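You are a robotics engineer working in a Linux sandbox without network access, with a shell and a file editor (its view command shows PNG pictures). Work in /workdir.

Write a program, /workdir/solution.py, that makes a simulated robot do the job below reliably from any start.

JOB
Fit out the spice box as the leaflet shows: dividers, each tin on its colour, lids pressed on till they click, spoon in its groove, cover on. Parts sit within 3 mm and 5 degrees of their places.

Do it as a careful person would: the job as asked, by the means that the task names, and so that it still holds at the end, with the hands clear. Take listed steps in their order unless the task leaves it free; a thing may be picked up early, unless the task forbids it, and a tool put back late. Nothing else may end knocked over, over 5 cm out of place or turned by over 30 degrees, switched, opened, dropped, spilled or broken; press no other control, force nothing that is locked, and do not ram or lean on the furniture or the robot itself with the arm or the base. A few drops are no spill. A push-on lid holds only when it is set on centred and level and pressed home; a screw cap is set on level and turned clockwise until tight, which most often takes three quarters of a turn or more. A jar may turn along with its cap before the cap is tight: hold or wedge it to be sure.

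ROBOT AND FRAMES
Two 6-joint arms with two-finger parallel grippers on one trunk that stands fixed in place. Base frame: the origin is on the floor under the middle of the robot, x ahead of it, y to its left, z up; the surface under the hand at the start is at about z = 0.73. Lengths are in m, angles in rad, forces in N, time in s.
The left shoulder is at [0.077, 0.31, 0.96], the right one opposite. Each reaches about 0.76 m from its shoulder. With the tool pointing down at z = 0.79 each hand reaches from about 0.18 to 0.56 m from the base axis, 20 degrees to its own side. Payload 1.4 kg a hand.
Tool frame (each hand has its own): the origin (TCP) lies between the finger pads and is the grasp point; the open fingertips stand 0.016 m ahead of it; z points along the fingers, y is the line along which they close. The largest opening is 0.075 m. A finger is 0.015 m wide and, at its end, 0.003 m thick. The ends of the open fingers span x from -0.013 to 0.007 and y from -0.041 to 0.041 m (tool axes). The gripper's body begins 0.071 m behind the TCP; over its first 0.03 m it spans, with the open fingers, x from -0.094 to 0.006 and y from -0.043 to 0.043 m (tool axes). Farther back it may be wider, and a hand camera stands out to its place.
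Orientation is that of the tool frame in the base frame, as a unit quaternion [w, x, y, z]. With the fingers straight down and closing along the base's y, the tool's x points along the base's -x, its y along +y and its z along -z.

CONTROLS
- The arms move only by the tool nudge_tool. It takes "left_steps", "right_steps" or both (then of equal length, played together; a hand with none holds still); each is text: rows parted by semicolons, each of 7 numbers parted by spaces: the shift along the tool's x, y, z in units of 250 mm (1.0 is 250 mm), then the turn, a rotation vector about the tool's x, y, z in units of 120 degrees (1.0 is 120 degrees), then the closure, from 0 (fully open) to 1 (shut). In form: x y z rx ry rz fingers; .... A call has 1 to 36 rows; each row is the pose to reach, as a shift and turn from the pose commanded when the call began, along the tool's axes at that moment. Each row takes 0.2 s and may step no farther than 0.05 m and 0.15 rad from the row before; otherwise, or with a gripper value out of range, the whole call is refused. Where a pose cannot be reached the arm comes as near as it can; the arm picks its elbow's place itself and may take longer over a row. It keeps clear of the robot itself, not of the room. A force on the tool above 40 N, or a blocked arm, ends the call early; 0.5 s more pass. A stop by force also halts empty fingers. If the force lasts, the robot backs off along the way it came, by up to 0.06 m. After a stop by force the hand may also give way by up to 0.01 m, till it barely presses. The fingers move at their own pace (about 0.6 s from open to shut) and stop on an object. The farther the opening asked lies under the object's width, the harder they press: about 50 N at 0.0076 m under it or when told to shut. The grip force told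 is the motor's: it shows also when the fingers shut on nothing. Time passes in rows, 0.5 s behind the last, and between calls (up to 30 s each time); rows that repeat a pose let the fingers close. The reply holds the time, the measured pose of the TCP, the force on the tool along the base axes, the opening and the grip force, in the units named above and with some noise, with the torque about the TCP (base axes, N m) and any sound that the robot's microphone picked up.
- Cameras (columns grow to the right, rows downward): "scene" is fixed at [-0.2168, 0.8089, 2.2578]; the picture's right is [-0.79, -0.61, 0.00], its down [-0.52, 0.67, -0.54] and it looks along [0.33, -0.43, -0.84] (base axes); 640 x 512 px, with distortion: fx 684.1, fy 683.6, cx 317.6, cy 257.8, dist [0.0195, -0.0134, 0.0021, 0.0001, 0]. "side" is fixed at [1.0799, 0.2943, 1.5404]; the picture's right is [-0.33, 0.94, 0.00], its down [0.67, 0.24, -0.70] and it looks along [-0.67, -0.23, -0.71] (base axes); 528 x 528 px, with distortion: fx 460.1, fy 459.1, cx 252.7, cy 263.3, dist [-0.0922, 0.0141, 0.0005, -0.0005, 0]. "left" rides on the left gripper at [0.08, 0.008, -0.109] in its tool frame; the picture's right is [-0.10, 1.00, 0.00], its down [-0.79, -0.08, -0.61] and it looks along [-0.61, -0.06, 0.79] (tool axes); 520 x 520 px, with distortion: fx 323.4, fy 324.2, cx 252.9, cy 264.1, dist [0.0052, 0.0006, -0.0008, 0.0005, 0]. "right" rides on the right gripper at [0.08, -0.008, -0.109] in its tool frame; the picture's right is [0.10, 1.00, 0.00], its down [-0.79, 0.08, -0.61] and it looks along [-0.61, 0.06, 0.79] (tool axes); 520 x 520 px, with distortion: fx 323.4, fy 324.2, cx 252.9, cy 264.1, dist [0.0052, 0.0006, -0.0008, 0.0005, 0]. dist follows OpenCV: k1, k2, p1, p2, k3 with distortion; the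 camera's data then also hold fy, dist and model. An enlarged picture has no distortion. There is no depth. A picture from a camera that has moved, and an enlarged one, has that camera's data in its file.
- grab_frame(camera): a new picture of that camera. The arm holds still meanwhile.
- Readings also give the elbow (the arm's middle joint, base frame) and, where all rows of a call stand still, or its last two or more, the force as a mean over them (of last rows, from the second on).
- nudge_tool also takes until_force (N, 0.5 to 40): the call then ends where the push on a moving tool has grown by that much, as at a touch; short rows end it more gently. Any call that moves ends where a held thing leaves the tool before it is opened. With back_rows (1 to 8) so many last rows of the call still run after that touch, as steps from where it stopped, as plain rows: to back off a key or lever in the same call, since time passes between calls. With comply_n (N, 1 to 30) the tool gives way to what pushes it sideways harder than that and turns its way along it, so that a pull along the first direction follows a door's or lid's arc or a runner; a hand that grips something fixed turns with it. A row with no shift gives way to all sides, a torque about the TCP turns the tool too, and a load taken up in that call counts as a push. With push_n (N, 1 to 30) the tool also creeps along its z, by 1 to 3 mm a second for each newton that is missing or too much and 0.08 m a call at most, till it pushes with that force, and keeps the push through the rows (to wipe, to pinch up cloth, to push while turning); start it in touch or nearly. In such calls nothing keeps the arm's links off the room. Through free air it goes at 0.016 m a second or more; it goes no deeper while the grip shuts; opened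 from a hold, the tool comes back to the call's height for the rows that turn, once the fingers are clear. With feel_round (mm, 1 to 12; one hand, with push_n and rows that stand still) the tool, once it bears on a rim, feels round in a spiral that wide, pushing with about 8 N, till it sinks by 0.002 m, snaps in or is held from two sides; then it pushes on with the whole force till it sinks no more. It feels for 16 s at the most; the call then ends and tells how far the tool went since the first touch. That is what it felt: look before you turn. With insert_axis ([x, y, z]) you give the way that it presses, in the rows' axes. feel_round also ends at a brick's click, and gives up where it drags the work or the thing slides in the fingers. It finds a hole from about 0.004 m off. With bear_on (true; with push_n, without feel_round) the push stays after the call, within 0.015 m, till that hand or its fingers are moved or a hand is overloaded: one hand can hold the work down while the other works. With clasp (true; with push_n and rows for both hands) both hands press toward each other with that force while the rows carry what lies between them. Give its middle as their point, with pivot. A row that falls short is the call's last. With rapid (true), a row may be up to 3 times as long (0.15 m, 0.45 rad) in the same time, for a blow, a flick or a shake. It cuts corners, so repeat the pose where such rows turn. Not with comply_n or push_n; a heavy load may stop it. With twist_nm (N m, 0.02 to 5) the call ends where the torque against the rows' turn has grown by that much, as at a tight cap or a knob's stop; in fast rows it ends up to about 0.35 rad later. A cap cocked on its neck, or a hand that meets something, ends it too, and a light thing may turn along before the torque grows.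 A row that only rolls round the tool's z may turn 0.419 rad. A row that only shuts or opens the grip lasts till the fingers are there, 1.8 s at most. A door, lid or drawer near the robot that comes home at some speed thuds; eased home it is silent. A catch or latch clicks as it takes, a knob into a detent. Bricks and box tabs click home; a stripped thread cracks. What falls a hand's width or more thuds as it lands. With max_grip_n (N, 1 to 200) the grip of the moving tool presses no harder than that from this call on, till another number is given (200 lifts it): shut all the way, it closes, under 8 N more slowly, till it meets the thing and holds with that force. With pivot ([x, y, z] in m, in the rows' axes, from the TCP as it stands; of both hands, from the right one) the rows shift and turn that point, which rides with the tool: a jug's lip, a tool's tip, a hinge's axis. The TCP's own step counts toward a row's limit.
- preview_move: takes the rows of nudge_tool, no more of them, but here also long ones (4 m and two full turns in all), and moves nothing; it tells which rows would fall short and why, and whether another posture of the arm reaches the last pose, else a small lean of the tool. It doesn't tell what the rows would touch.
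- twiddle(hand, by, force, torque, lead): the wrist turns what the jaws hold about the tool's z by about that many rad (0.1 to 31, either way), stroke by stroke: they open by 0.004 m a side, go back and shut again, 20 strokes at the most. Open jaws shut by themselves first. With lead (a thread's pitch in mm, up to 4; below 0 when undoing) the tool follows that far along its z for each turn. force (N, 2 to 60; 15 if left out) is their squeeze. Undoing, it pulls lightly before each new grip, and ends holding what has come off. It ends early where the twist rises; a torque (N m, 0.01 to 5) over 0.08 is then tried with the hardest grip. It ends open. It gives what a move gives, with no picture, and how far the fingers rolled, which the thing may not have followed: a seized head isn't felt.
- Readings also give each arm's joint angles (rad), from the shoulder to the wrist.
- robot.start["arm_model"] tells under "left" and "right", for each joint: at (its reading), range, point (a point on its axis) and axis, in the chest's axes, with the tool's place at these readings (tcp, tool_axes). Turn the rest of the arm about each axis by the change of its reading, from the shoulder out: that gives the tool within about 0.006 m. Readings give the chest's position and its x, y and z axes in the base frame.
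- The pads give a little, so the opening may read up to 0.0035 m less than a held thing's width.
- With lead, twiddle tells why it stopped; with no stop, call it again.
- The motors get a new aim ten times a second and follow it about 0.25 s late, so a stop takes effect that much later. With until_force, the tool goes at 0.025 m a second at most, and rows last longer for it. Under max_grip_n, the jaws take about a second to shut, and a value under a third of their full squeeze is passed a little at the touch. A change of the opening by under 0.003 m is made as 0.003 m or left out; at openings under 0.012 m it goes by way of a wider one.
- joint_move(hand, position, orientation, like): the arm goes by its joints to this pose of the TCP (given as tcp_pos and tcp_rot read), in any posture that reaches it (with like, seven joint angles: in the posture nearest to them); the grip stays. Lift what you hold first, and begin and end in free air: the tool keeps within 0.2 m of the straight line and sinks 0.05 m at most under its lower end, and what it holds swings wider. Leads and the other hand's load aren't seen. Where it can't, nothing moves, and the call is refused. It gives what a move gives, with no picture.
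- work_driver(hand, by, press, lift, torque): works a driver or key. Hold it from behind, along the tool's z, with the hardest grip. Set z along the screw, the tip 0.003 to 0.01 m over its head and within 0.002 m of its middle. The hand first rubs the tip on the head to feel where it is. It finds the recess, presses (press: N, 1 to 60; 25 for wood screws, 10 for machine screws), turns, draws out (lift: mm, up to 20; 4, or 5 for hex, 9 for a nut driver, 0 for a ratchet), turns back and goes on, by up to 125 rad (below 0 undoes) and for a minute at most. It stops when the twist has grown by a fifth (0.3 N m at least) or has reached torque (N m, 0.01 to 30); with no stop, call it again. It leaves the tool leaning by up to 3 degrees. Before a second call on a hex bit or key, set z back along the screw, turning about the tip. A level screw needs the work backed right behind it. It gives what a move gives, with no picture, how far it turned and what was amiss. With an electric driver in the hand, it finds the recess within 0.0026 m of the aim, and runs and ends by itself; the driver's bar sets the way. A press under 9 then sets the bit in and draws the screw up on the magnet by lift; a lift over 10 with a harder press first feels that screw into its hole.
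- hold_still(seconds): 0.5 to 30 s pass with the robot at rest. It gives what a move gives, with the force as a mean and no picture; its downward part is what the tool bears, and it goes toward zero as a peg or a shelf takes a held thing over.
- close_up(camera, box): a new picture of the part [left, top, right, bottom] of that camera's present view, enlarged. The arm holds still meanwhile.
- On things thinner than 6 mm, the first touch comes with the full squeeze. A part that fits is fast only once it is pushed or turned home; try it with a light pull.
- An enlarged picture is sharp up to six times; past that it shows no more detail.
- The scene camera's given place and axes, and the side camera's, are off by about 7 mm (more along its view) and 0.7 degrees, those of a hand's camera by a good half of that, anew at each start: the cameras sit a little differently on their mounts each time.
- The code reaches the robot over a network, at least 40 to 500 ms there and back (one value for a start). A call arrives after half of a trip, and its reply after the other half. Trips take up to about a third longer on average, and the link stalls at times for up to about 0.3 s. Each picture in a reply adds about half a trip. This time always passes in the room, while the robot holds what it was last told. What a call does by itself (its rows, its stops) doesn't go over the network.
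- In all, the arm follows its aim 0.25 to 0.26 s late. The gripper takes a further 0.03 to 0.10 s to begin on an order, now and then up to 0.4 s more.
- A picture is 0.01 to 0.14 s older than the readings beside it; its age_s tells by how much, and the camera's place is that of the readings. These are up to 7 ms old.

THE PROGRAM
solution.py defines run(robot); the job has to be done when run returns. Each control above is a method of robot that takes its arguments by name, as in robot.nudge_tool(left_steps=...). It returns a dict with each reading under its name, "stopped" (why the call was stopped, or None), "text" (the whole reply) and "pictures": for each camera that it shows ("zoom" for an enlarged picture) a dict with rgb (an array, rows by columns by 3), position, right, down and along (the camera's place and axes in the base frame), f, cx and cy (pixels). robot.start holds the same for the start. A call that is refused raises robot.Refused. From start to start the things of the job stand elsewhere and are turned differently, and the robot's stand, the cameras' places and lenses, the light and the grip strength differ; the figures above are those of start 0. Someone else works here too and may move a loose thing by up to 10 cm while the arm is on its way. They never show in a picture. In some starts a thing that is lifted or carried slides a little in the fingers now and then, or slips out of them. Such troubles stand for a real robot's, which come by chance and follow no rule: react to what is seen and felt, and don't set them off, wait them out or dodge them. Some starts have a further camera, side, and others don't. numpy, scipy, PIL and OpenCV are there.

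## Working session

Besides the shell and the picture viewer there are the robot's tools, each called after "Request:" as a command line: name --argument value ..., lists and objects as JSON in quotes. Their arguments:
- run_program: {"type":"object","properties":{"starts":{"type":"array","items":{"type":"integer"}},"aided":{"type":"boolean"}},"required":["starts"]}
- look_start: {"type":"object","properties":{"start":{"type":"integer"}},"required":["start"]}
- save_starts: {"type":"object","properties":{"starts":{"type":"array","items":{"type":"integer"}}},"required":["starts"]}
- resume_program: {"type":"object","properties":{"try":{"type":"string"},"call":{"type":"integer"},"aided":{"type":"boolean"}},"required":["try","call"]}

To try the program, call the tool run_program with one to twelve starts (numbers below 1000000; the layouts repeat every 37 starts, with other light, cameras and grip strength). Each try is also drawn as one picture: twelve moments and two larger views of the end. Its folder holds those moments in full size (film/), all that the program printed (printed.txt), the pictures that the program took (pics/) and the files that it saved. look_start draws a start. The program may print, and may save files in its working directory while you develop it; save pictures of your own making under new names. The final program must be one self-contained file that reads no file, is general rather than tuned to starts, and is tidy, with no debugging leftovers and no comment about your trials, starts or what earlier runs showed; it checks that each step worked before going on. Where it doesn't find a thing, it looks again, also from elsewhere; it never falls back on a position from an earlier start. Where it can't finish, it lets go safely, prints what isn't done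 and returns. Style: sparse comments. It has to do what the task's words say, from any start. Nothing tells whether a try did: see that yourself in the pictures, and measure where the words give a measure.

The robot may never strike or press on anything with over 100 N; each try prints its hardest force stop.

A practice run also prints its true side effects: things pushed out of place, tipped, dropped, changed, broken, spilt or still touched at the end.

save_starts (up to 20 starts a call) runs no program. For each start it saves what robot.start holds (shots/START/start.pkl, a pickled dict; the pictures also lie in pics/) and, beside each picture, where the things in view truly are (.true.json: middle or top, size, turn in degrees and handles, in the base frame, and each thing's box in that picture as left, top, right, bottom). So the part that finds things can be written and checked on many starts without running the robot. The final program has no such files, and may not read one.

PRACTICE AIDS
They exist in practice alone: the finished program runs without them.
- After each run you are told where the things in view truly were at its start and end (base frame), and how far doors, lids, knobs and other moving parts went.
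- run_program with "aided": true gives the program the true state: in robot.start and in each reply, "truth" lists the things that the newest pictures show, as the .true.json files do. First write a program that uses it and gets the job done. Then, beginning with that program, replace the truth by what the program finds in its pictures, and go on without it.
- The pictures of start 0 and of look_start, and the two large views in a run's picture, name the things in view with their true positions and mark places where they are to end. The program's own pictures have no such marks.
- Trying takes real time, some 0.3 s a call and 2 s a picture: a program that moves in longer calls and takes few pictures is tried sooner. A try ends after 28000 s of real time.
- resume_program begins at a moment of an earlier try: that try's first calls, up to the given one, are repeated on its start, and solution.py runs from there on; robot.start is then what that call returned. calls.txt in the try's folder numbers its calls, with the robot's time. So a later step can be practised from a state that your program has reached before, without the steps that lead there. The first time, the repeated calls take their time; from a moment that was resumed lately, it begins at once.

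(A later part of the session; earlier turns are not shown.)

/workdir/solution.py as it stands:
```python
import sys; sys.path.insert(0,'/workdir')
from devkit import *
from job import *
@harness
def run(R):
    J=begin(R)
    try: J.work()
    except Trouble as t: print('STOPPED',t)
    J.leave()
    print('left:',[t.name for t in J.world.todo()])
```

```bash
cd /workdir && cp final.py solution.py; kill $(cat tmp/rss.pid); sort -rn tmp/rss.log | head -2; wc -l tmp/rss.log; awk 'NR%8==0' tmp/rss.log | tr '\n' ';'; echo; head -40 runs/075_start196/notes.txt | cut -c1-140; grep -n "TROUBLE\| find\|cost" runs/075_start196/notes.txt | cut -c1-120 | tail -32; echo; grep -n "TROUBLE\| find\|cost" runs/075_start190/notes.txt | cut -c1-120 | tail -22
```

```text
308 304 26 
308 304 26 
144 tmp/rss.log
294 294 26 ;304 301 26 ;305 301 26 ;305 301 26 ;306 302 26 ;306 302 26 ;306 302 26 ;306 302 26 ;307 303 26 ;307 303 26 ;307 304 26 ;307 304 26 ;307 304 26 ;308 304 26 ;308 26 16 ;308 26 16 ;26 ;26 ;
survey ['rac59', 'red62', 'yel59', 'gre64', 'blu56', 'bla60', 'pur70', 'lid88', 'lid87', 'lid86', 'lid84', 'lid77', 'lid71', 'spo83', 'cov57
 draw box left cost -1.62 r 0.560 [-45.4  21.   -0. ]
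 seen 0.73/422 -1.7 1.2 -0.2 -0.0 0.1 0.2 z 9.8 c 43
   miss [-0.3  0.6 -1. ] [-0.3, 0.5, 2.1]
   miss [-7.8  2.9  3.8] [9.3, -4.4, -1.2]
   miss [-10.6   4.4  -0.3] [9.5, -4.6, -0.8]
   miss [-7.1  3.9 -1.5] [8.5, -4.0, 0.2]
   miss [-4.8  3.  -1.5] [8.3, -3.8, 1.1]
   miss [-3.9  1.5 -1.4] [8.1, -3.7, 1.0]
   miss [-2.4  0.9 -1.4] [8.5, -4.5, 2.3]
 find box 0 2 0.68 0.68 False c 57
long divider left final cost 1.28 lean 15 bend 1.70 0.82 t 118.0 call 57
 rack 0.79/685 0.1 2.5 0.9 0.1 0.0 -0.1
 seen 0.96/296 -0.4 0.1 -0.3 -0.0 -0.0 -0.1 z 6.9 c 59
 seen 0.75/231 -1.2 0.4 0.0 -0.0 -0.0 -0.0 z 6.9 c 61
 down -0.5 [0.4, 0.2, 2.2]
 trim 2 0.6 0.1 0.6 0.1
 grip 0.0043 58.6
  watch 0  14/0.7 11/0.3 16/0.8 17/0.9 11/0.1
  obs -5.7 -0.3 52.9 0.3 0.4 1.1 | 0.91/378 -0.3 0.2 1.2 0.3 0.2 0.1 | 0.87/494 3.3 -1.2 0.4 -0.0 -0.2 -0.4 0.84/587 -3.6 -1.7 0.2 0.0 0.0 0
  obs 2.7 -0.9 32.8 0.0 -0.4 -0.3 | 0.94/377 0.2 0.2 1.5 0.3 0.1 0.1 | 0.83/555 0.0 0.1 0.1 0.0 0.0 -0.0 0.87/434 -2.4 1.4 -0.3 -0.0 0.1 0.3
  obs -0.5 0.5 23.0 0.0 0.0 -0.0 | 0.94/360 -0.3 0.2 1.2 0.4 0.5 0.1 | 0.82/532 0.0 -0.0 0.1 0.0 0.0 -0.0 0.85/410 -0.6 0.3 0.2 0.0 0.0 0.1 
  obs -0.7 -0.3 11.6 -0.1 0.0 0.0 | 0.94/339 -0.4 0.2 1.2 0.4 0.6 0.1 | 0.83/543 -0.1 0.0 0.0 0.0 0.0 0.0 0.83/383 0.7 -0.2 0.6 0.1 -0.0 -0.
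  obs -0.5 -0.3 0.2 -0.0 -0.0 0.1 | 0.95/229 -0.3 0.2 1.2 0.4 0.6 0.2 | 0.81/531 -0.1 0.2 0.0 0.0 0.0 0.0 0.83/364 0.8 -0.8 -0.2 0.0 -0.0 -0
  rests -0.5 0.1 -0.1 1.1 -0.0 0.0 | 0.91/504 | 0.82/586 -0.3 -0.2 0.1 0.0 0.0 0.0 0.90/506 0.6 0.1 1.0 0.0 -0.0 -0.1 c 85
   self/others 0.92/507:-0.5,-0.5
short divider left final cost 2.31 lean 15 bend 1.85 0.85 t 178.7 call 86
 rack 0.85/425 -1.1 0.1 0.5 -0.1 -0.0 0.1
 seen 0.95/188 -0.1 0.0 -0.0 0.0 -0.0 -0.1 z 7.6 c 88
 seen 0.79/157 1.6 0.7 -0.0 -0.0 0.0 -0.2 z 7.5 c 90
 down -1.8 [-2.9, 0.7, 1.9]
 trim 1 0.5 -0.0 0.8 -0.0
 grip 0.0043 59.2
  watch 1  7/0.7 11/1.0 4/0.5 4/0.4 12/1.0
  obs 0.7 1.1 52.7 0.0 -0.2 0.2 | 0.76/182 0.8 -0.1 1.2 -0.1 -0.6 -0.2 | 0.80/620 -0.6 -0.1 -0.2 0.1 0.0 0.1 0.79/568 -0.6 -0.0 0.7 0.1 0.3 
  obs -0.4 -1.3 32.8 0.2 0.3 -0.2 | 0.74/178 0.8 -0.2 1.3 -0.1 -0.7 -0.2 | 0.77/504 -0.2 -0.0 0.1 0.0 -0.0 0.0 0.83/596 -0.5 0.8 0.2 0.0 -0.
  obs -0.6 0.2 20.2 -0.1 0.0 -0.3 | 0.77/175 0.8 -0.2 1.3 -0.0 -0.5 -0.3 | 0.77/475 -0.2 -0.0 0.1 -0.0 -0.0 0.0 0.80/574 -0.7 0.7 1.2 -0.0 -
  obs -0.7 0.1 9.8 -0.0 0.0 -0.2 | 0.82/168 0.6 -0.2 1.5 0.0 -0.5 -0.3 | 0.76/452 -0.0 -0.1 0.1 -0.0 -0.0 -0.0 0.79/526 -0.2 0.3 -0.8 -0.0 -
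  obs -0.3 -0.4 0.3 -0.1 -0.1 -0.3 | 0.98/100 0.7 -0.3 1.4 0.0 -0.6 -0.3 | 0.76/455 0.3 0.1 0.3 -0.2 -0.1 0.1 0.79/489 -0.8 0.0 -0.4 -0.0 0.
  rests -0.1 -0.3 0.1 -0.2 0.0 0.0 | 0.86/246 | 0.80/593 -0.1 -0.0 0.4 -0.2 -0.1 -0.0 0.87/697 0.9 0.3 1.8 0.1 -0.0 -0.1 c 113
114:TROUBLE the blue tin is not where it was c 269
124: find blue tin 0 2 0.57 0.49 False c 274
125:blue tin right final cost 1.44 lean 30 bend 1.87 0.94 t 533.5 call 274
137:black tin left final cost 0.37 lean 15 bend 1.15 1.02 t 584.2 call 300
149:purple tin right relay cost 0.02 lean 5 bend 1.32 1.30 t 632.2 call 326
155:purple tin left final cost 0.29 lean 10 bend 0.96 1.08 t 666.4 call 337
169:lid of the purple tin right relay cost 0.32 lean 20 bend 0.76 1.49 t 726.2 call 375
175:lid of the blue tin right final cost 1.49 lean 30 bend 1.50 0.95 t 769.0 call 388
193:lid of the purple tin left final cost 0.25 lean 0 bend 1.20 1.07 t 829.6 call 423
215:lid of the black tin right relay cost 0.23 lean 20 bend 0.92 1.49 t 898.5 call 467
221:lid of the black tin left final cost 0.42 lean 5 bend 1.04 1.02 t 934.3 call 478
241:lid of the red tin right final cost 5.05 lean 40 bend 0.56 0.84 t 1011.3 call 520
259:spoon right relay cost 0.46 lean 10 bend 0.84 1.47 t 1079.7 call 559
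272:spoon right rake cost 6.98 lean 40 bend 1.30 0.00 t 1122.7 call 576
284:TROUBLE the spoon is not where it was c 592
294: find spoon 0 2 0.87 0.83 False c 598
295:spoon right rake cost 7.59 lean 40 bend 1.34 0.00 t 1176.0 call 598
307:TROUBLE the spoon is not where it was c 614
317: find spoon 0 2 0.90 0.82 False c 619
318:spoon right rake cost 8.08 lean 40 bend 1.34 0.00 t 1222.0 call 619
331: draw lid of the green tin right cost 1.61 r 0.719 [-91.   79.2   0. ]
355: find lid of the green tin 0 2 0.87 0.72 False c 658
356:lid of the green tin right relay cost 1.96 lean 40 bend 0.63 1.96 t 1303.8 call 658
362:lid of the green tin left final cost 0.69 lean 20 bend 1.60 0.98 t 1342.6 call 669
382:spoon right rake cost 10.27 lean 46 bend 2.28 0.00 t 1411.7 call 712
392: draw lid of the yellow tin right cost 2.78 r 0.737 [ -58.3 -105.6    0. ]
415: find lid of the yellow tin 0 2 0.85 0.62 False c 748
416:lid of the yellow tin right relay cost 3.74 lean 50 bend 0.65 2.12 t 1490.2 call 748
422:lid of the yellow tin left final cost 1.01 lean 25 bend 1.71 0.94 t 1527.3 call 758
440:spoon right relay cost 0.04 lean 5 bend 1.33 1.33 t 1589.6 call 794
453:spoon left final cost 0.53 lean 10 bend 0.76 1.14 t 1633.0 call 814
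471:cover left final cost 0.99 lean 15 bend 0.80 0.85 t 1687.3 call 845

82:green tin right relay cost 0.02 lean 0 bend 2.23 1.36 t 383.6 call 201
88:green tin left final cost 0.40 lean 10 bend 1.67 0.89 t 417.4 call 212
102:blue tin left final cost 0.24 lean 10 bend 1.27 1.15 t 474.1 call 245
116:black tin right relay cost 0.04 lean 5 bend 2.14 1.22 t 526.8 call 276
122:black tin left final cost 0.07 lean 5 bend 1.37 1.12 t 557.5 call 287
134:purple tin right relay cost 0.03 lean 5 bend 1.72 1.22 t 605.3 call 312
140:purple tin left final cost 0.19 lean 5 bend 1.37 1.21 t 638.6 call 324
154:lid of the purple tin left final cost 0.42 lean 15 bend 0.83 1.43 t 694.4 call 357
174:lid of the green tin left final cost 1.44 lean 30 bend 0.78 1.47 t 774.6 call 401
193:lid of the blue tin right final cost 1.43 lean 25 bend 1.57 0.77 t 842.2 call 441
195:TROUBLE the lid of the blue tin is not where it was c 444
209: find lid of the blue tin 0 2 0.83 0.67 False c 449
210:lid of the blue tin right final cost 1.43 lean 25 bend 1.87 0.77 t 864.9 call 449
226:lid of the yellow tin left final cost 1.51 lean 30 bend 0.73 1.45 t 930.1 call 480
256:lid of the yellow tin left inside cost 0.71 lean 20 bend 1.13 1.13 t 1000.2 call 530
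278:lid of the red tin right relay cost 0.18 lean 15 bend 0.85 1.50 t 1066.0 call 595
284:lid of the red tin left final cost 0.65 lean 20 bend 1.74 1.03 t 1101.5 call 608
306:lid of the black tin right relay cost 1.10 lean 35 bend 0.72 1.95 t 1181.8 call 662
312:lid of the black tin left final cost 0.15 lean 5 bend 1.38 1.09 t 1219.2 call 676
328:spoon left final cost 0.39 lean 0 bend 1.90 1.47 t 1280.5 call 709
348:lid of the red tin left inside cost 0.81 lean 20 bend 1.02 1.02 t 1346.2 call 748
364:cover left final cost 0.20 lean 0 bend 1.01 1.07 t 1392.6 call 790
```

```bash
cd /workdir && cmp solution.py final.py && echo same && cp final.py tmp/final_v6.py && wc -l solution.py && ls && free -m && cat tmp/v068.py && cat tmp/v062.py
```

```text
same
2756 solution.py
__pycache__
aims.py
build.py
ck
ck_old
dev0.py
dev1.py
devkit.py
drops.py
dry.py
dv.py
final.py
lg.py
off.py
pics
pipeline.py
py
runs
shots
solution.py
src
src_v1
src_v10
src_v11
src_v12
src_v13
src_v2
src_v3
src_v4
src_v5
src_v6
src_v7
src_v8
src_v9
start0
tmp
               total        used        free      shared  buff/cache   available
Mem:            3984         430        3085          13         764        3554
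Swap:              0           0           0
import numpy as np
D={
166:((531,117,-2),[(473,169),(532,166),(593,164),(471,108),(531,107),(591,103)],(529,57,-2),(530,116)),
167:((370,101,-82),[(409,166),(418,108),(427,48),(350,160),(359,100),(367,41)],(310,93,-82),(369,102)),
168:((506,156,-91),[(555,215),(554,155),(554,95),(495,217),(493,156),(494,96)],(444,156,-91),(505,155)),
169:((387,134,-147),[(463,128),(412,94),(363,61),(430,177),(379,144),(330,112)],(354,185,-147),(387,135)),
170:((427,140,-90),[(475,201),(474,140),(473,81),(414,200),(414,140),(416,82)],(367,141,-90),(426,141)),
171:((498,80,88),[(448,22),(450,83),(452,144),(508,20),(511,81),(514,141)],(559,78,88),(499,79)),
172:((460,73,-84),[(502,137),(507,77),(512,19),(442,132),(447,72),(453,11)],(400,67,-84),(459,74)),
173:((355,135,-90),[(404,195),(403,137),(403,75),(343,196),(344,136),(344,77)],(295,136,-90),(354,136)),
174:((415,149,-76),[(446,219),(461,160),(477,102),(388,205),(404,147),(418,89)],(356,134,-76),(414,149)),
175:((477,140,-90),[(525,200),(525,139),(525,80),(466,200),(466,140),(465,80)],(416,140,-90),(476,141)),
176:((358,148,-87),[(404,211),(407,151),(409,92),(343,208),(346,148),(352,88)],(299,146,-86),(357,149)),
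177:((448,150,-94),[(501,207),(498,148),(492,87),(441,212),(438,152),(431,91)],(387,155,-94),(447,151)),
}
exec(open('tmp/v062.py').read().split('}\n')[1].split('for k,(b,t,s,c) in D.items():\n    a=np.radians(b[2]);R=np.array([[np.cos(a),-np.sin(a)],[np.sin(a),np.cos(a)]])\n    print(k,[None if q is None else tuple')[0])
import numpy as np
D={
142:((419,202,-177),[(481,156),(422,154),(361,152),(479,218),(419,214),(359,211)],(417,264,-177),(420,203)),
144:((409,168,89),[(361,109),(361,170),(361,229),(419,108),(421,169),(420,227)],(470,166,89),(410,167)),
145:((477,90,-90),[(523,149),(523,90),(524,30),(465,149),(466,90),(465,31)],(416,89,-90),(476,91)),
146:((468,82,-80),[(504,152),(515,91),(524,32),(445,140),(456,82),(467,22)],(408,73,-80),(466,83)),
147:((487,177,1),[(425,223),(485,224),(546,227),(427,164),(486,165),(548,167)],(488,115,1),(486,176)),
148:((515,132,-97),[(570,187),(562,125),(556,66),(511,193),(503,133),(496,73)],(455,140,-97),(514,133)),
149:((448,74,-177),[(512,29),(451,24),(390,24),(507,89),(447,86),(387,84)],(445,135,-177),(449,75)),
150:((377,140,-90),[(425,200),(424,140),(424,80),(365,201),(365,139),(364,81)],(317,140,-90),(376,141)),
151:((477,90,-90),[(524,148),(523,90),(523,29),(466,149),(465,90),(465,31)],(416,92,-90),(476,91)),
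152:((484,146,-81),[(522,211),(532,151),(541,93),(462,202),(472,142),(481,84)],(423,136,-81),(483,147)),
153:((473,160,-96),[(529,215),(520,155),(514,95),(467,221),(461,161),(455,101)],(412,166,-96),(472,161)),
}
S=[(-60,30),(0,30),(60,30),(-60,-30),(0,-30),(60,-30)]
for k,(b,t,s,c) in D.items():
    a=np.radians(b[2]);R=np.array([[np.cos(a),-np.sin(a)],[np.sin(a),np.cos(a)]])
    P=lambda p:np.array(b[:2])+R@(np.array(p)+[0,18.25])
    print(k,[None if q is None else round(float(np.linalg.norm(P(p)-q)),1) for p,q in zip(S,t)],'spoon',round(float(np.linalg.norm(P((0,-79))-s[:2])),1),s[2]-b[2],'cover',round(float(np.hypot(c[0]-b[0],c[1]-b[1])),1))
for k,(b,t,s,c) in D.items():
    a=np.radians(b[2]);R=np.array([[np.cos(a),-np.sin(a)],[np.sin(a),np.cos(a)]])
    print(k,[None if q is None else tuple(np.round(R.T@(np.array(q)-b[:2])-[0,18.25]-p,1).tolist()) for p,q in zip(S,t)])
```

Request:
run_program --starts '[201,202,203,204,205,206,207,208,209,210]' --aided false

```text
start 201: the program ran to its end; ended at 1239 s after 667 calls; force stops 0; side effects: none; picture: runs/076_start201/film.png
truly, at the start (base frame, m): spice box middle [0.358, 0.154, 0.749], turned -96.0 degrees; long divider middle [0.281, 0.395, 0.749], turned -85.0 degrees; short divider middle [0.247, 0.392, 0.749], turned -85.0 degrees; short divider middle [0.213, 0.389, 0.749], turned -85.0 degrees; cardamom tin middle [0.375, -0.335, 0.751], turned -44.0 degrees; ginger tin middle [0.188, 0.016, 0.751], turned 66.0 degrees; cinnamon tin middle [0.342, -0.025, 0.751], turned 29.0 degrees; cloves tin middle [0.392, -0.243, 0.751], turned 45.0 degrees; pepper tin middle [0.243, -0.195, 0.751], turned 89.0 degrees; fennel tin middle [0.245, -0.073, 0.751], turned -78.0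 degrees; steel spice spoon middle [0.204, 0.257, 0.733], turned -126.0 degrees; spice box cover middle [0.429, 0.438, 0.768], turned -86.0 degrees; tin lid middle [0.515, -0.292, 0.742], turned -6.0 degrees; tin lid middle [0.367, -0.137, 0.742], turned -66.0 degrees; tin lid middle [0.238, -0.333, 0.742], turned -115.0 degrees; tin lid middle [0.429, -0.026, 0.742], turned -43.0 degrees
truly, at the end (base frame, m): spice box middle [0.358, 0.154, 0.749], turned -96.0 degrees; long divider middle [0.376, 0.152, 0.753], turned 85.0 degrees; short divider middle [0.373, 0.122, 0.753], turned 174.0 degrees; short divider middle [0.378, 0.182, 0.753], turned -6.0 degrees; cardamom tin middle [0.411, 0.208, 0.761], turned 89.0 degrees; ginger tin middle [0.405, 0.148, 0.761], turned 89.0 degrees; cinnamon tin middle [0.4, 0.089, 0.761], turned 24.0 degrees; cloves tin middle [0.352, 0.215, 0.761], turned 81.0 degrees; pepper tin middle [0.347, 0.155, 0.761], turned 52.0 degrees; fennel tin middle [0.339, 0.095, 0.761], turned -72.0 degrees; steel spice spoon middle [0.297, 0.161, 0.763], turned -96.0 degrees; spice box cover middle [0.357, 0.155, 0.798], turned -96.0 degrees; tin lid middle [0.4, 0.089, 0.787], turned 48.0 degrees; tin lid middle [0.339, 0.095, 0.787], turned 134.0 degrees; tin lid middle [0.352, 0.215, 0.787], turned 84.0 degrees; tin lid middle [0.411, 0.208, 0.787], turned -94.0 degrees
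The spice box is fitted out and covered.

start 202: the program ran to its end; ended at 1701 s after 740 calls; force stops 0; side effects: none; picture: runs/076_start202/film.png
truly, at the start (base frame, m): spice box middle [0.523, 0.133, 0.749], turned 174.0 degrees; long divider middle [0.402, 0.412, 0.749], turned -77.0 degrees; short divider middle [0.369, 0.404, 0.749], turned -77.0 degrees; short divider middle [0.336, 0.397, 0.749], turned -77.0 degrees; cardamom tin middle [0.444, -0.283, 0.751], turned 58.0 degrees; ginger tin middle [0.372, 0.0, 0.751], turned -82.0 degrees; cinnamon tin middle [0.542, -0.343, 0.751], turned -34.0 degrees; cloves tin middle [0.338, -0.312, 0.751], turned -158.0 degrees; pepper tin middle [0.322, -0.112, 0.751], turned -141.0 degrees; fennel tin middle [0.347, -0.191, 0.751], turned 69.0 degrees; steel spice spoon middle [0.359, 0.209, 0.739], turned 53.0 degrees; spice box cover middle [0.536, 0.421, 0.768], turned -91.0 degrees; tin lid middle [0.581, -0.033, 0.742], turned 45.0 degrees; tin lid middle [0.459, -0.014, 0.742], turned 75.0 degrees; tin lid middle [0.67, -0.247, 0.742], turned 56.0 degrees; tin lid middle [0.703, -0.128, 0.742], turned 76.0 degrees
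truly, at the end (base frame, m): spice box middle [0.523, 0.133, 0.749], turned 174.0 degrees; long divider middle [0.521, 0.115, 0.753], turned 174.0 degrees; short divider middle [0.492, 0.117, 0.753], turned -96.0 degrees; short divider middle [0.552, 0.111, 0.753], turned -96.0 degrees; cardamom tin middle [0.578, 0.077, 0.761], turned 129.0 degrees; cinnamon tin middle [0.459, 0.091, 0.761], turned 6.0 degrees; cloves tin middle [0.585, 0.138, 0.761], turned -122.0 degrees; pepper tin middle [0.525, 0.144, 0.761], turned -130.0 degrees; fennel tin middle [0.465, 0.151, 0.761], turned 95.0 degrees; steel spice spoon middle [0.531, 0.192, 0.763], turned 173.0 degrees; spice box cover middle [0.524, 0.133, 0.798], turned 174.0 degrees; tin lid middle [0.585, 0.138, 0.787], turned 83.0 degrees; tin lid middle [0.465, 0.151, 0.787], turned 126.0 degrees; tin lid middle [0.578, 0.077, 0.787], turned 130.0 degrees; tin lid middle [0.519, 0.084, 0.787], turned 94.0 degrees; tin lid middle [0.459, 0.091, 0.787], turned -85.0 degrees
The spice box is fitted out and covered.

start 203: the program ran to its end; ended at 525 s after 205 calls; force stops 0; side effects: none; picture: runs/076_start203/film.png
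truly, at the start (base frame, m): spice box middle [0.558, 0.104, 0.749], turned -7.0 degrees; long divider middle [0.437, 0.368, 0.749], turned -82.0 degrees; short divider middle [0.403, 0.363, 0.749], turned -82.0 degrees; short divider middle [0.37, 0.358, 0.749], turned -82.0 degrees; cardamom tin middle [0.482, -0.186, 0.751], turned -145.0 degrees; ginger tin middle [0.349, -0.06, 0.751], turned -154.0 degrees; cinnamon tin middle [0.35, -0.367, 0.751], turned -166.0 degrees; cloves tin middle [0.754, -0.285, 0.751], turned -26.0 degrees; pepper tin middle [0.387, -0.197, 0.751], turned 170.0 degrees; fennel tin middle [0.428, -0.282, 0.751], turned 25.0 degrees; steel spice spoon middle [0.379, 0.191, 0.733], turned 57.0 degrees; spice box cover middle [0.606, 0.411, 0.768], turned 1.0 degrees; tin lid middle [0.564, -0.055, 0.742], turned 166.0 degrees; tin lid middle [0.646, -0.284, 0.742], turned 75.0 degrees; tin lid middle [0.564, -0.354, 0.742], turned 16.0 degrees; tin lid middle [0.469, -0.042, 0.742], turned 161.0 degrees
truly, at the end (base frame, m): spice box middle [0.548, 0.21, 0.749], turned -13.0 degrees; long divider middle [0.551, 0.228, 0.753], turned 167.0 degrees; short divider middle [0.404, 0.363, 0.749], turned -82.0 degrees; short divider middle [0.37, 0.358, 0.749], turned -82.0 degrees; cardamom tin middle [0.482, -0.186, 0.751], turned -145.0 degrees; ginger tin middle [0.349, -0.06, 0.751], turned -154.0 degrees; cinnamon tin middle [0.35, -0.367, 0.751], turned -166.0 degrees; cloves tin middle [0.754, -0.285, 0.751], turned -26.0 degrees; pepper tin middle [0.387, -0.197, 0.751], turned 170.0 degrees; fennel tin middle [0.428, -0.282, 0.751], turned 25.0 degrees; steel spice spoon middle [0.379, 0.191, 0.733], turned 57.0 degrees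; spice box cover middle [0.606, 0.411, 0.768], turned 1.0 degrees; tin lid middle [0.564, -0.055, 0.742], turned 166.0 degrees; tin lid middle [0.646, -0.284, 0.742], turned 75.0 degrees; tin lid middle [0.564, -0.354, 0.742], turned 16.0 degrees; tin lid middle [0.469, -0.042, 0.742], turned 161.0 degrees
Stopped: the short divider could not be put in its place.
Not done: short divider, short divider, red tin, yellow tin, green tin, blue tin, black tin, purple tin, lid, lid, lid, lid, lid, lid, spoon, cover.

start 204: the program ran to its end; ended at 1352 s after 640 calls; force stops 0; side effects: none; picture: runs/076_start204/film.png
truly, at the start (base frame, m): spice box middle [0.371, 0.101, 0.749], turned -82.0 degrees; long divider middle [0.279, 0.337, 0.749], turned -101.0 degrees; short divider middle [0.245, 0.344, 0.749], turned -101.0 degrees; short divider middle [0.212, 0.35, 0.749], turned -101.0 degrees; cardamom tin middle [0.296, -0.149, 0.751], turned -56.0 degrees; ginger tin middle [0.327, -0.067, 0.751], turned -35.0 degrees; cinnamon tin middle [0.315, -0.234, 0.751], turned 0.0 degrees; cloves tin middle [0.592, -0.352, 0.751], turned -50.0 degrees; pepper tin middle [0.204, -0.184, 0.751], turned 14.0 degrees; fennel tin middle [0.395, -0.182, 0.751], turned -168.0 degrees; steel spice spoon middle [0.233, -0.07, 0.733], turned -94.0 degrees; spice box cover middle [0.427, 0.398, 0.768], turned -86.0 degrees; tin lid middle [0.409, -0.105, 0.742], turned -104.0 degrees; tin lid middle [0.224, -0.274, 0.742], turned 32.0 degrees; tin lid middle [0.357, -0.348, 0.742], turned -13.0 degrees; tin lid middle [0.506, -0.068, 0.742], turned 19.0 degrees
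truly, at the end (base frame, m): spice box middle [0.37, 0.101, 0.749], turned -82.0 degrees; long divider middle [0.388, 0.104, 0.753], turned 98.0 degrees; short divider middle [0.392, 0.074, 0.753], turned -173.0 degrees; short divider middle [0.384, 0.134, 0.753], turned -172.0 degrees; cardamom tin middle [0.41, 0.167, 0.761], turned -16.0 degrees; cinnamon tin middle [0.426, 0.05, 0.761], turned 39.0 degrees; cloves tin middle [0.351, 0.161, 0.761], turned 4.0 degrees; pepper tin middle [0.359, 0.101, 0.761], turned 157.0 degrees; fennel tin middle [0.368, 0.041, 0.761], turned -132.0 degrees; steel spice spoon middle [0.31, 0.094, 0.763], turned -82.0 degrees; spice box cover middle [0.369, 0.102, 0.798], turned -82.0 degrees; tin lid middle [0.426, 0.05, 0.787], turned 100.0 degrees; tin lid middle [0.368, 0.041, 0.787], turned 144.0 degrees; tin lid middle [0.359, 0.101, 0.787], turned -77.0 degrees; tin lid middle [0.351, 0.161, 0.787], turned 169.0 degrees; divider rack middle [0.246, 0.344, 0.737], turned -100.0 degrees
The spice box is fitted out and covered.

start 205: the program ran to its end; ended at 1366 s after 715 calls; force stops 0; side effects: none; picture: runs/076_start205/film.png
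truly, at the start (base frame, m): spice box middle [0.506, 0.155, 0.749], turned -91.0 degrees; long divider middle [0.391, 0.382, 0.749], turned -93.0 degrees; short divider middle [0.357, 0.384, 0.749], turned -93.0 degrees; short divider middle [0.323, 0.385, 0.749], turned -93.0 degrees; cardamom tin middle [0.318, -0.088, 0.751], turned -104.0 degrees; ginger tin middle [0.317, -0.001, 0.751], turned -17.0 degrees; cinnamon tin middle [0.452, -0.295, 0.751], turned -97.0 degrees; cloves tin middle [0.433, -0.007, 0.751], turned 99.0 degrees; pepper tin middle [0.335, -0.19, 0.751], turned 141.0 degrees; fennel tin middle [0.582, -0.208, 0.751], turned -174.0 degrees; steel spice spoon middle [0.279, 0.247, 0.739], turned 26.0 degrees; spice box cover middle [0.533, 0.443, 0.768], turned -97.0 degrees; tin lid middle [0.462, -0.217, 0.742], turned -44.0 degrees; tin lid middle [0.712, -0.168, 0.742], turned 162.0 degrees; tin lid middle [0.437, -0.085, 0.742], turned -93.0 degrees; tin lid middle [0.532, -0.022, 0.742], turned 114.0 degrees
truly, at the end (base frame, m): spice box middle [0.506, 0.155, 0.749], turned -91.0 degrees; long divider middle [0.525, 0.155, 0.753], turned -91.0 degrees; short divider middle [0.524, 0.125, 0.753], turned 179.0 degrees; short divider middle [0.525, 0.185, 0.753], turned 179.0 degrees; cardamom tin middle [0.555, 0.215, 0.761], turned -93.0 degrees; ginger tin middle [0.555, 0.155, 0.761], turned -2.0 degrees; cinnamon tin middle [0.554, 0.095, 0.761], turned -40.0 degrees; cloves tin middle [0.493, 0.216, 0.761], turned 98.0 degrees; pepper tin middle [0.494, 0.156, 0.761], turned -114.0 degrees; fennel tin middle [0.494, 0.096, 0.761], turned -144.0 degrees; steel spice spoon middle [0.446, 0.157, 0.763], turned -91.0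 degrees; spice box cover middle [0.505, 0.156, 0.798], turned 89.0 degrees; tin lid middle [0.494, 0.096, 0.787], turned 119.0 degrees; tin lid middle [0.554, 0.095, 0.787], turned -139.0 degrees; tin lid middle [0.493, 0.216, 0.787], turned -64.0 degrees; tin lid middle [0.494, 0.156, 0.787], turned 128.0 degrees
The spice box is fitted out and covered.

start 206: the program ran to its end; ended at 1389 s after 727 calls; force stops 0; side effects: none; picture: runs/076_start206/film.png
truly, at the start (base frame, m): spice box middle [0.387, 0.134, 0.749], turned -147.0 degrees; long divider middle [0.296, 0.368, 0.749], turned -71.0 degrees; short divider middle [0.264, 0.357, 0.749], turned -71.0 degrees; short divider middle [0.232, 0.345, 0.749], turned -71.0 degrees; cardamom tin middle [0.576, -0.128, 0.751], turned 27.0 degrees; ginger tin middle [0.289, -0.287, 0.751], turned -28.0 degrees; cinnamon tin middle [0.21, -0.099, 0.751], turned -126.0 degrees; cloves tin middle [0.469, -0.275, 0.751], turned -110.0 degrees; pepper tin middle [0.368, -0.335, 0.751], turned -112.0 degrees; fennel tin middle [0.197, 0.03, 0.751], turned -59.0 degrees; steel spice spoon middle [0.213, 0.185, 0.744], turned -92.0 degrees; spice box cover middle [0.463, 0.481, 0.768], turned -13.0 degrees; tin lid middle [0.31, -0.088, 0.742], turned -92.0 degrees; tin lid middle [0.41, -0.192, 0.742], turned -168.0 degrees; tin lid middle [0.207, -0.32, 0.742], turned 179.0 degrees; tin lid middle [0.392, -0.085, 0.742], turned 172.0 degrees
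truly, at the end (base frame, m): spice box middle [0.387, 0.134, 0.749], turned -147.0 degrees; long divider middle [0.397, 0.119, 0.753], turned 33.0 degrees; short divider middle [0.372, 0.103, 0.753], turned -57.0 degrees; short divider middle [0.422, 0.135, 0.753], turned -57.0 degrees; cardamom tin middle [0.464, 0.126, 0.761], turned 90.0 degrees; ginger tin middle [0.414, 0.094, 0.761], turned 109.0 degrees; cloves tin middle [0.431, 0.177, 0.761], turned -32.0 degrees; pepper tin middle [0.38, 0.143, 0.761], turned -50.0 degrees; steel spice spoon middle [0.355, 0.185, 0.763], turned -147.0 degrees; spice box cover middle [0.387, 0.136, 0.798], turned -147.0 degrees; tin lid middle [0.431, 0.177, 0.787], turned -43.0 degrees; tin lid middle [0.362, 0.061, 0.787], turned 119.0 degrees; tin lid middle [0.414, 0.094, 0.787], turned 6.0 degrees; tin lid middle [0.464, 0.126, 0.787], turned -169.0 degrees; tin lid middle [0.38, 0.143, 0.787], turned 3.0 degrees; tin lid middle [0.331, 0.11, 0.787], turned -180.0 degrees
The spice box is fitted out and covered.

start 207: the program ran to its end; ended at 1429 s after 743 calls; force stops 1, the hardest at 40 N; side effects: none; picture: runs/076_start207/film.png
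truly, at the start (base frame, m): spice box middle [0.427, 0.14, 0.749], turned -90.0 degrees; long divider middle [0.313, 0.359, 0.749], turned -87.0 degrees; short divider middle [0.279, 0.358, 0.749], turned -87.0 degrees; short divider middle [0.245, 0.356, 0.749], turned -87.0 degrees; cardamom tin middle [0.283, 0.0, 0.751], turned -89.0 degrees; ginger tin middle [0.554, 0.107, 0.751], turned 87.0 degrees; cinnamon tin middle [0.286, -0.317, 0.751], turned -79.0 degrees; cloves tin middle [0.535, -0.212, 0.751], turned 85.0 degrees; pepper tin middle [0.275, -0.128, 0.751], turned 87.0 degrees; fennel tin middle [0.397, -0.058, 0.751], turned -36.0 degrees; steel spice spoon middle [0.263, 0.232, 0.733], turned 169.0 degrees; spice box cover middle [0.473, 0.459, 0.768], turned -96.0 degrees; tin lid middle [0.368, -0.147, 0.742], turned 57.0 degrees; tin lid middle [0.5, -0.125, 0.742], turned -13.0 degrees; tin lid middle [0.45, -0.215, 0.742], turned -79.0 degrees; tin lid middle [0.499, -0.022, 0.742], turned -12.0 degrees
truly, at the end (base frame, m): spice box middle [0.427, 0.14, 0.749], turned -90.0 degrees; long divider middle [0.446, 0.14, 0.753], turned 90.0 degrees; short divider middle [0.445, 0.11, 0.753], turned 180.0 degrees; short divider middle [0.445, 0.17, 0.753], turned -180.0 degrees; cardamom tin middle [0.474, 0.201, 0.761], turned 13.0 degrees; ginger tin middle [0.474, 0.141, 0.761], turned 76.0 degrees; cinnamon tin middle [0.475, 0.08, 0.761], turned -35.0 degrees; cloves tin middle [0.416, 0.201, 0.761], turned 129.0 degrees; pepper tin middle [0.415, 0.14, 0.761], turned 176.0 degrees; steel spice spoon middle [0.366, 0.141, 0.763], turned -90.0 degrees; spice box cover middle [0.426, 0.141, 0.798], turned -90.0 degrees; tin lid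 middle [0.415, 0.079, 0.787], turned 73.0 degrees; tin lid middle [0.474, 0.141, 0.787], turned -27.0 degrees; tin lid middle [0.415, 0.14, 0.787], turned -20.0 degrees; tin lid middle [0.474, 0.201, 0.787], turned 4.0 degrees; tin lid middle [0.416, 0.201, 0.787], turned -156.0 degrees
The spice box is fitted out and covered.

start 208: the program ran to its end; ended at 1615 s after 786 calls; force stops 1, the hardest at 40 N; side effects: none; picture: runs/076_start208/film.png
truly, at the start (base frame, m): spice box middle [0.498, 0.08, 0.749], turned 88.0 degrees; long divider middle [0.434, 0.36, 0.749], turned -88.0 degrees; short divider middle [0.4, 0.359, 0.749], turned -88.0 degrees; short divider middle [0.366, 0.357, 0.749], turned -88.0 degrees; cardamom tin middle [0.351, -0.349, 0.751], turned -56.0 degrees; ginger tin middle [0.439, -0.205, 0.751], turned -7.0 degrees; cinnamon tin middle [0.368, -0.236, 0.751], turned 7.0 degrees; cloves tin middle [0.524, -0.265, 0.751], turned 50.0 degrees; pepper tin middle [0.493, -0.341, 0.751], turned 10.0 degrees; fennel tin middle [0.438, -0.083, 0.751], turned -87.0 degrees; steel spice spoon middle [0.362, -0.061, 0.733], turned -84.0 degrees; spice box cover middle [0.565, 0.368, 0.768], turned 89.0 degrees; tin lid middle [0.571, -0.071, 0.742], turned 18.0 degrees; tin lid middle [0.658, 0.043, 0.742], turned 86.0 degrees; tin lid middle [0.791, -0.277, 0.742], turned 33.0 degrees; tin lid middle [0.669, -0.027, 0.742], turned 91.0 degrees
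truly, at the end (base frame, m): spice box middle [0.498, 0.08, 0.749], turned 88.0 degrees; long divider middle [0.481, 0.081, 0.753], turned 88.0 degrees; short divider middle [0.481, 0.11, 0.753], turned 178.0 degrees; short divider middle [0.479, 0.051, 0.753], turned 178.0 degrees; cardamom tin middle [0.449, 0.022, 0.761], turned 4.0 degrees; ginger tin middle [0.451, 0.082, 0.761], turned 21.0 degrees; cinnamon tin middle [0.452, 0.142, 0.761], turned -9.0 degrees; cloves tin middle [0.508, 0.02, 0.761], turned 95.0 degrees; pepper tin middle [0.511, 0.079, 0.761], turned 57.0 degrees; fennel tin middle [0.512, 0.14, 0.761], turned -87.0 degrees; spice box cover middle [0.499, 0.079, 0.798], turned 88.0 degrees; tin lid middle [0.451, 0.082, 0.787], turned 31.0 degrees; tin lid middle [0.452, 0.142, 0.787], turned 157.0 degrees; tin lid middle [0.511, 0.079, 0.787], turned 83.0 degrees; tin lid middle [0.512, 0.14, 0.787], turned 118.0 degrees; tin lid middle [0.449, 0.022, 0.787], turned -169.0 degrees
The spice box is fitted out and covered.

start 209: the program ran to its end; ended at 1253 s after 636 calls; force stops 0; side effects: none; picture: runs/076_start209/film.png
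truly, at the start (base frame, m): spice box middle [0.46, 0.073, 0.749], turned -84.0 degrees; long divider middle [0.31, 0.327, 0.749], turned -88.0 degrees; short divider middle [0.276, 0.326, 0.749], turned -88.0 degrees; short divider middle [0.242, 0.325, 0.749], turned -88.0 degrees; cardamom tin middle [0.307, -0.057, 0.751], turned 89.0 degrees; ginger tin middle [0.229, -0.006, 0.751], turned 126.0 degrees; cinnamon tin middle [0.29, -0.332, 0.751], turned 70.0 degrees; cloves tin middle [0.659, -0.15, 0.751], turned 30.0 degrees; pepper tin middle [0.266, -0.204, 0.751], turned -47.0 degrees; fennel tin middle [0.409, -0.385, 0.751], turned -170.0 degrees; steel spice spoon middle [0.271, 0.18, 0.733], turned -141.0 degrees; spice box cover middle [0.477, 0.315, 0.768], turned 98.0 degrees; tin lid middle [0.434, -0.182, 0.742], turned 163.0 degrees; tin lid middle [0.378, -0.095, 0.742], turned 154.0 degrees; tin lid middle [0.351, -0.255, 0.742], turned 13.0 degrees; tin lid middle [0.49, -0.092, 0.742], turned 129.0 degrees
truly, at the end (base frame, m): spice box middle [0.46, 0.073, 0.749], turned -84.0 degrees; long divider middle [0.478, 0.074, 0.753], turned 96.0 degrees; short divider middle [0.48, 0.045, 0.753], turned -174.0 degrees; short divider middle [0.475, 0.105, 0.753], turned -174.0 degrees; cardamom tin middle [0.5, 0.138, 0.761], turned 110.0 degrees; ginger tin middle [0.507, 0.078, 0.761], turned 161.0 degrees; cloves tin middle [0.442, 0.131, 0.761], turned 63.0 degrees; fennel tin middle [0.453, 0.013, 0.761], turned -100.0 degrees; steel spice spoon middle [0.399, 0.067, 0.763], turned -85.0 degrees; spice box cover middle [0.459, 0.074, 0.798], turned -84.0 degrees; tin lid middle [0.447, 0.072, 0.787], turned -172.0 degrees; tin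 lid middle [0.5, 0.138, 0.787], turned 174.0 degrees; tin lid middle [0.453, 0.013, 0.787], turned 154.0 degrees; tin lid middle [0.507, 0.078, 0.787], turned 150.0 degrees; tin lid middle [0.512, 0.017, 0.787], turned -73.0 degrees; tin lid middle [0.442, 0.131, 0.787], turned -21.0 degrees
The spice box is fitted out and covered.

start 210: the program ran to its end; ended at 1245 s after 668 calls; force stops 0; side effects: none; picture: runs/076_start210/film.png
truly, at the start (base frame, m): spice box middle [0.355, 0.135, 0.749], turned -90.0 degrees; long divider middle [0.281, 0.343, 0.749], turned -105.0 degrees; short divider middle [0.248, 0.351, 0.749], turned -105.0 degrees; short divider middle [0.215, 0.36, 0.749], turned -105.0 degrees; cardamom tin middle [0.393, -0.219, 0.751], turned 113.0 degrees; ginger tin middle [0.208, 0.034, 0.751], turned -69.0 degrees; cinnamon tin middle [0.266, -0.196, 0.751], turned 2.0 degrees; cloves tin middle [0.292, -0.042, 0.751], turned 101.0 degrees; pepper tin middle [0.211, -0.095, 0.751], turned -50.0 degrees; fennel tin middle [0.317, -0.3, 0.751], turned 100.0 degrees; steel spice spoon middle [0.21, 0.189, 0.744], turned -68.0 degrees; spice box cover middle [0.423, 0.381, 0.768], turned -83.0 degrees; tin lid middle [0.48, -0.186, 0.742], turned -7.0 degrees; tin lid middle [0.697, -0.091, 0.742], turned 67.0 degrees; tin lid middle [0.391, -0.131, 0.742], turned 37.0 degrees; tin lid middle [0.511, -0.087, 0.742], turned -85.0 degrees
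truly, at the end (base frame, m): spice box middle [0.355, 0.135, 0.749], turned -90.0 degrees; long divider middle [0.373, 0.135, 0.753], turned 90.0 degrees; short divider middle [0.373, 0.106, 0.753], turned 180.0 degrees; short divider middle [0.373, 0.166, 0.753], turned 180.0 degrees; cardamom tin middle [0.403, 0.195, 0.761], turned -157.0 degrees; ginger tin middle [0.403, 0.135, 0.761], turned -38.0 degrees; cinnamon tin middle [0.402, 0.075, 0.761], turned -16.0 degrees; cloves tin middle [0.343, 0.195, 0.761], turned 116.0 degrees; pepper tin middle [0.343, 0.135, 0.761], turned -21.0 degrees; fennel tin middle [0.344, 0.075, 0.761], turned 139.0 degrees; steel spice spoon middle [0.294, 0.138, 0.763], turned -90.0 degrees; spice box cover middle [0.354, 0.136, 0.798], turned -90.0 degrees; tin lid middle [0.344, 0.075, 0.787], turned -69.0 degrees; tin lid middle [0.403, 0.195, 0.787], turned 67.0 degrees; tin lid middle [0.402, 0.075, 0.787], turned -69.0 degrees; tin lid middle [0.343, 0.135, 0.787], turned -7.0 degrees
The spice box is fitted out and covered.
```

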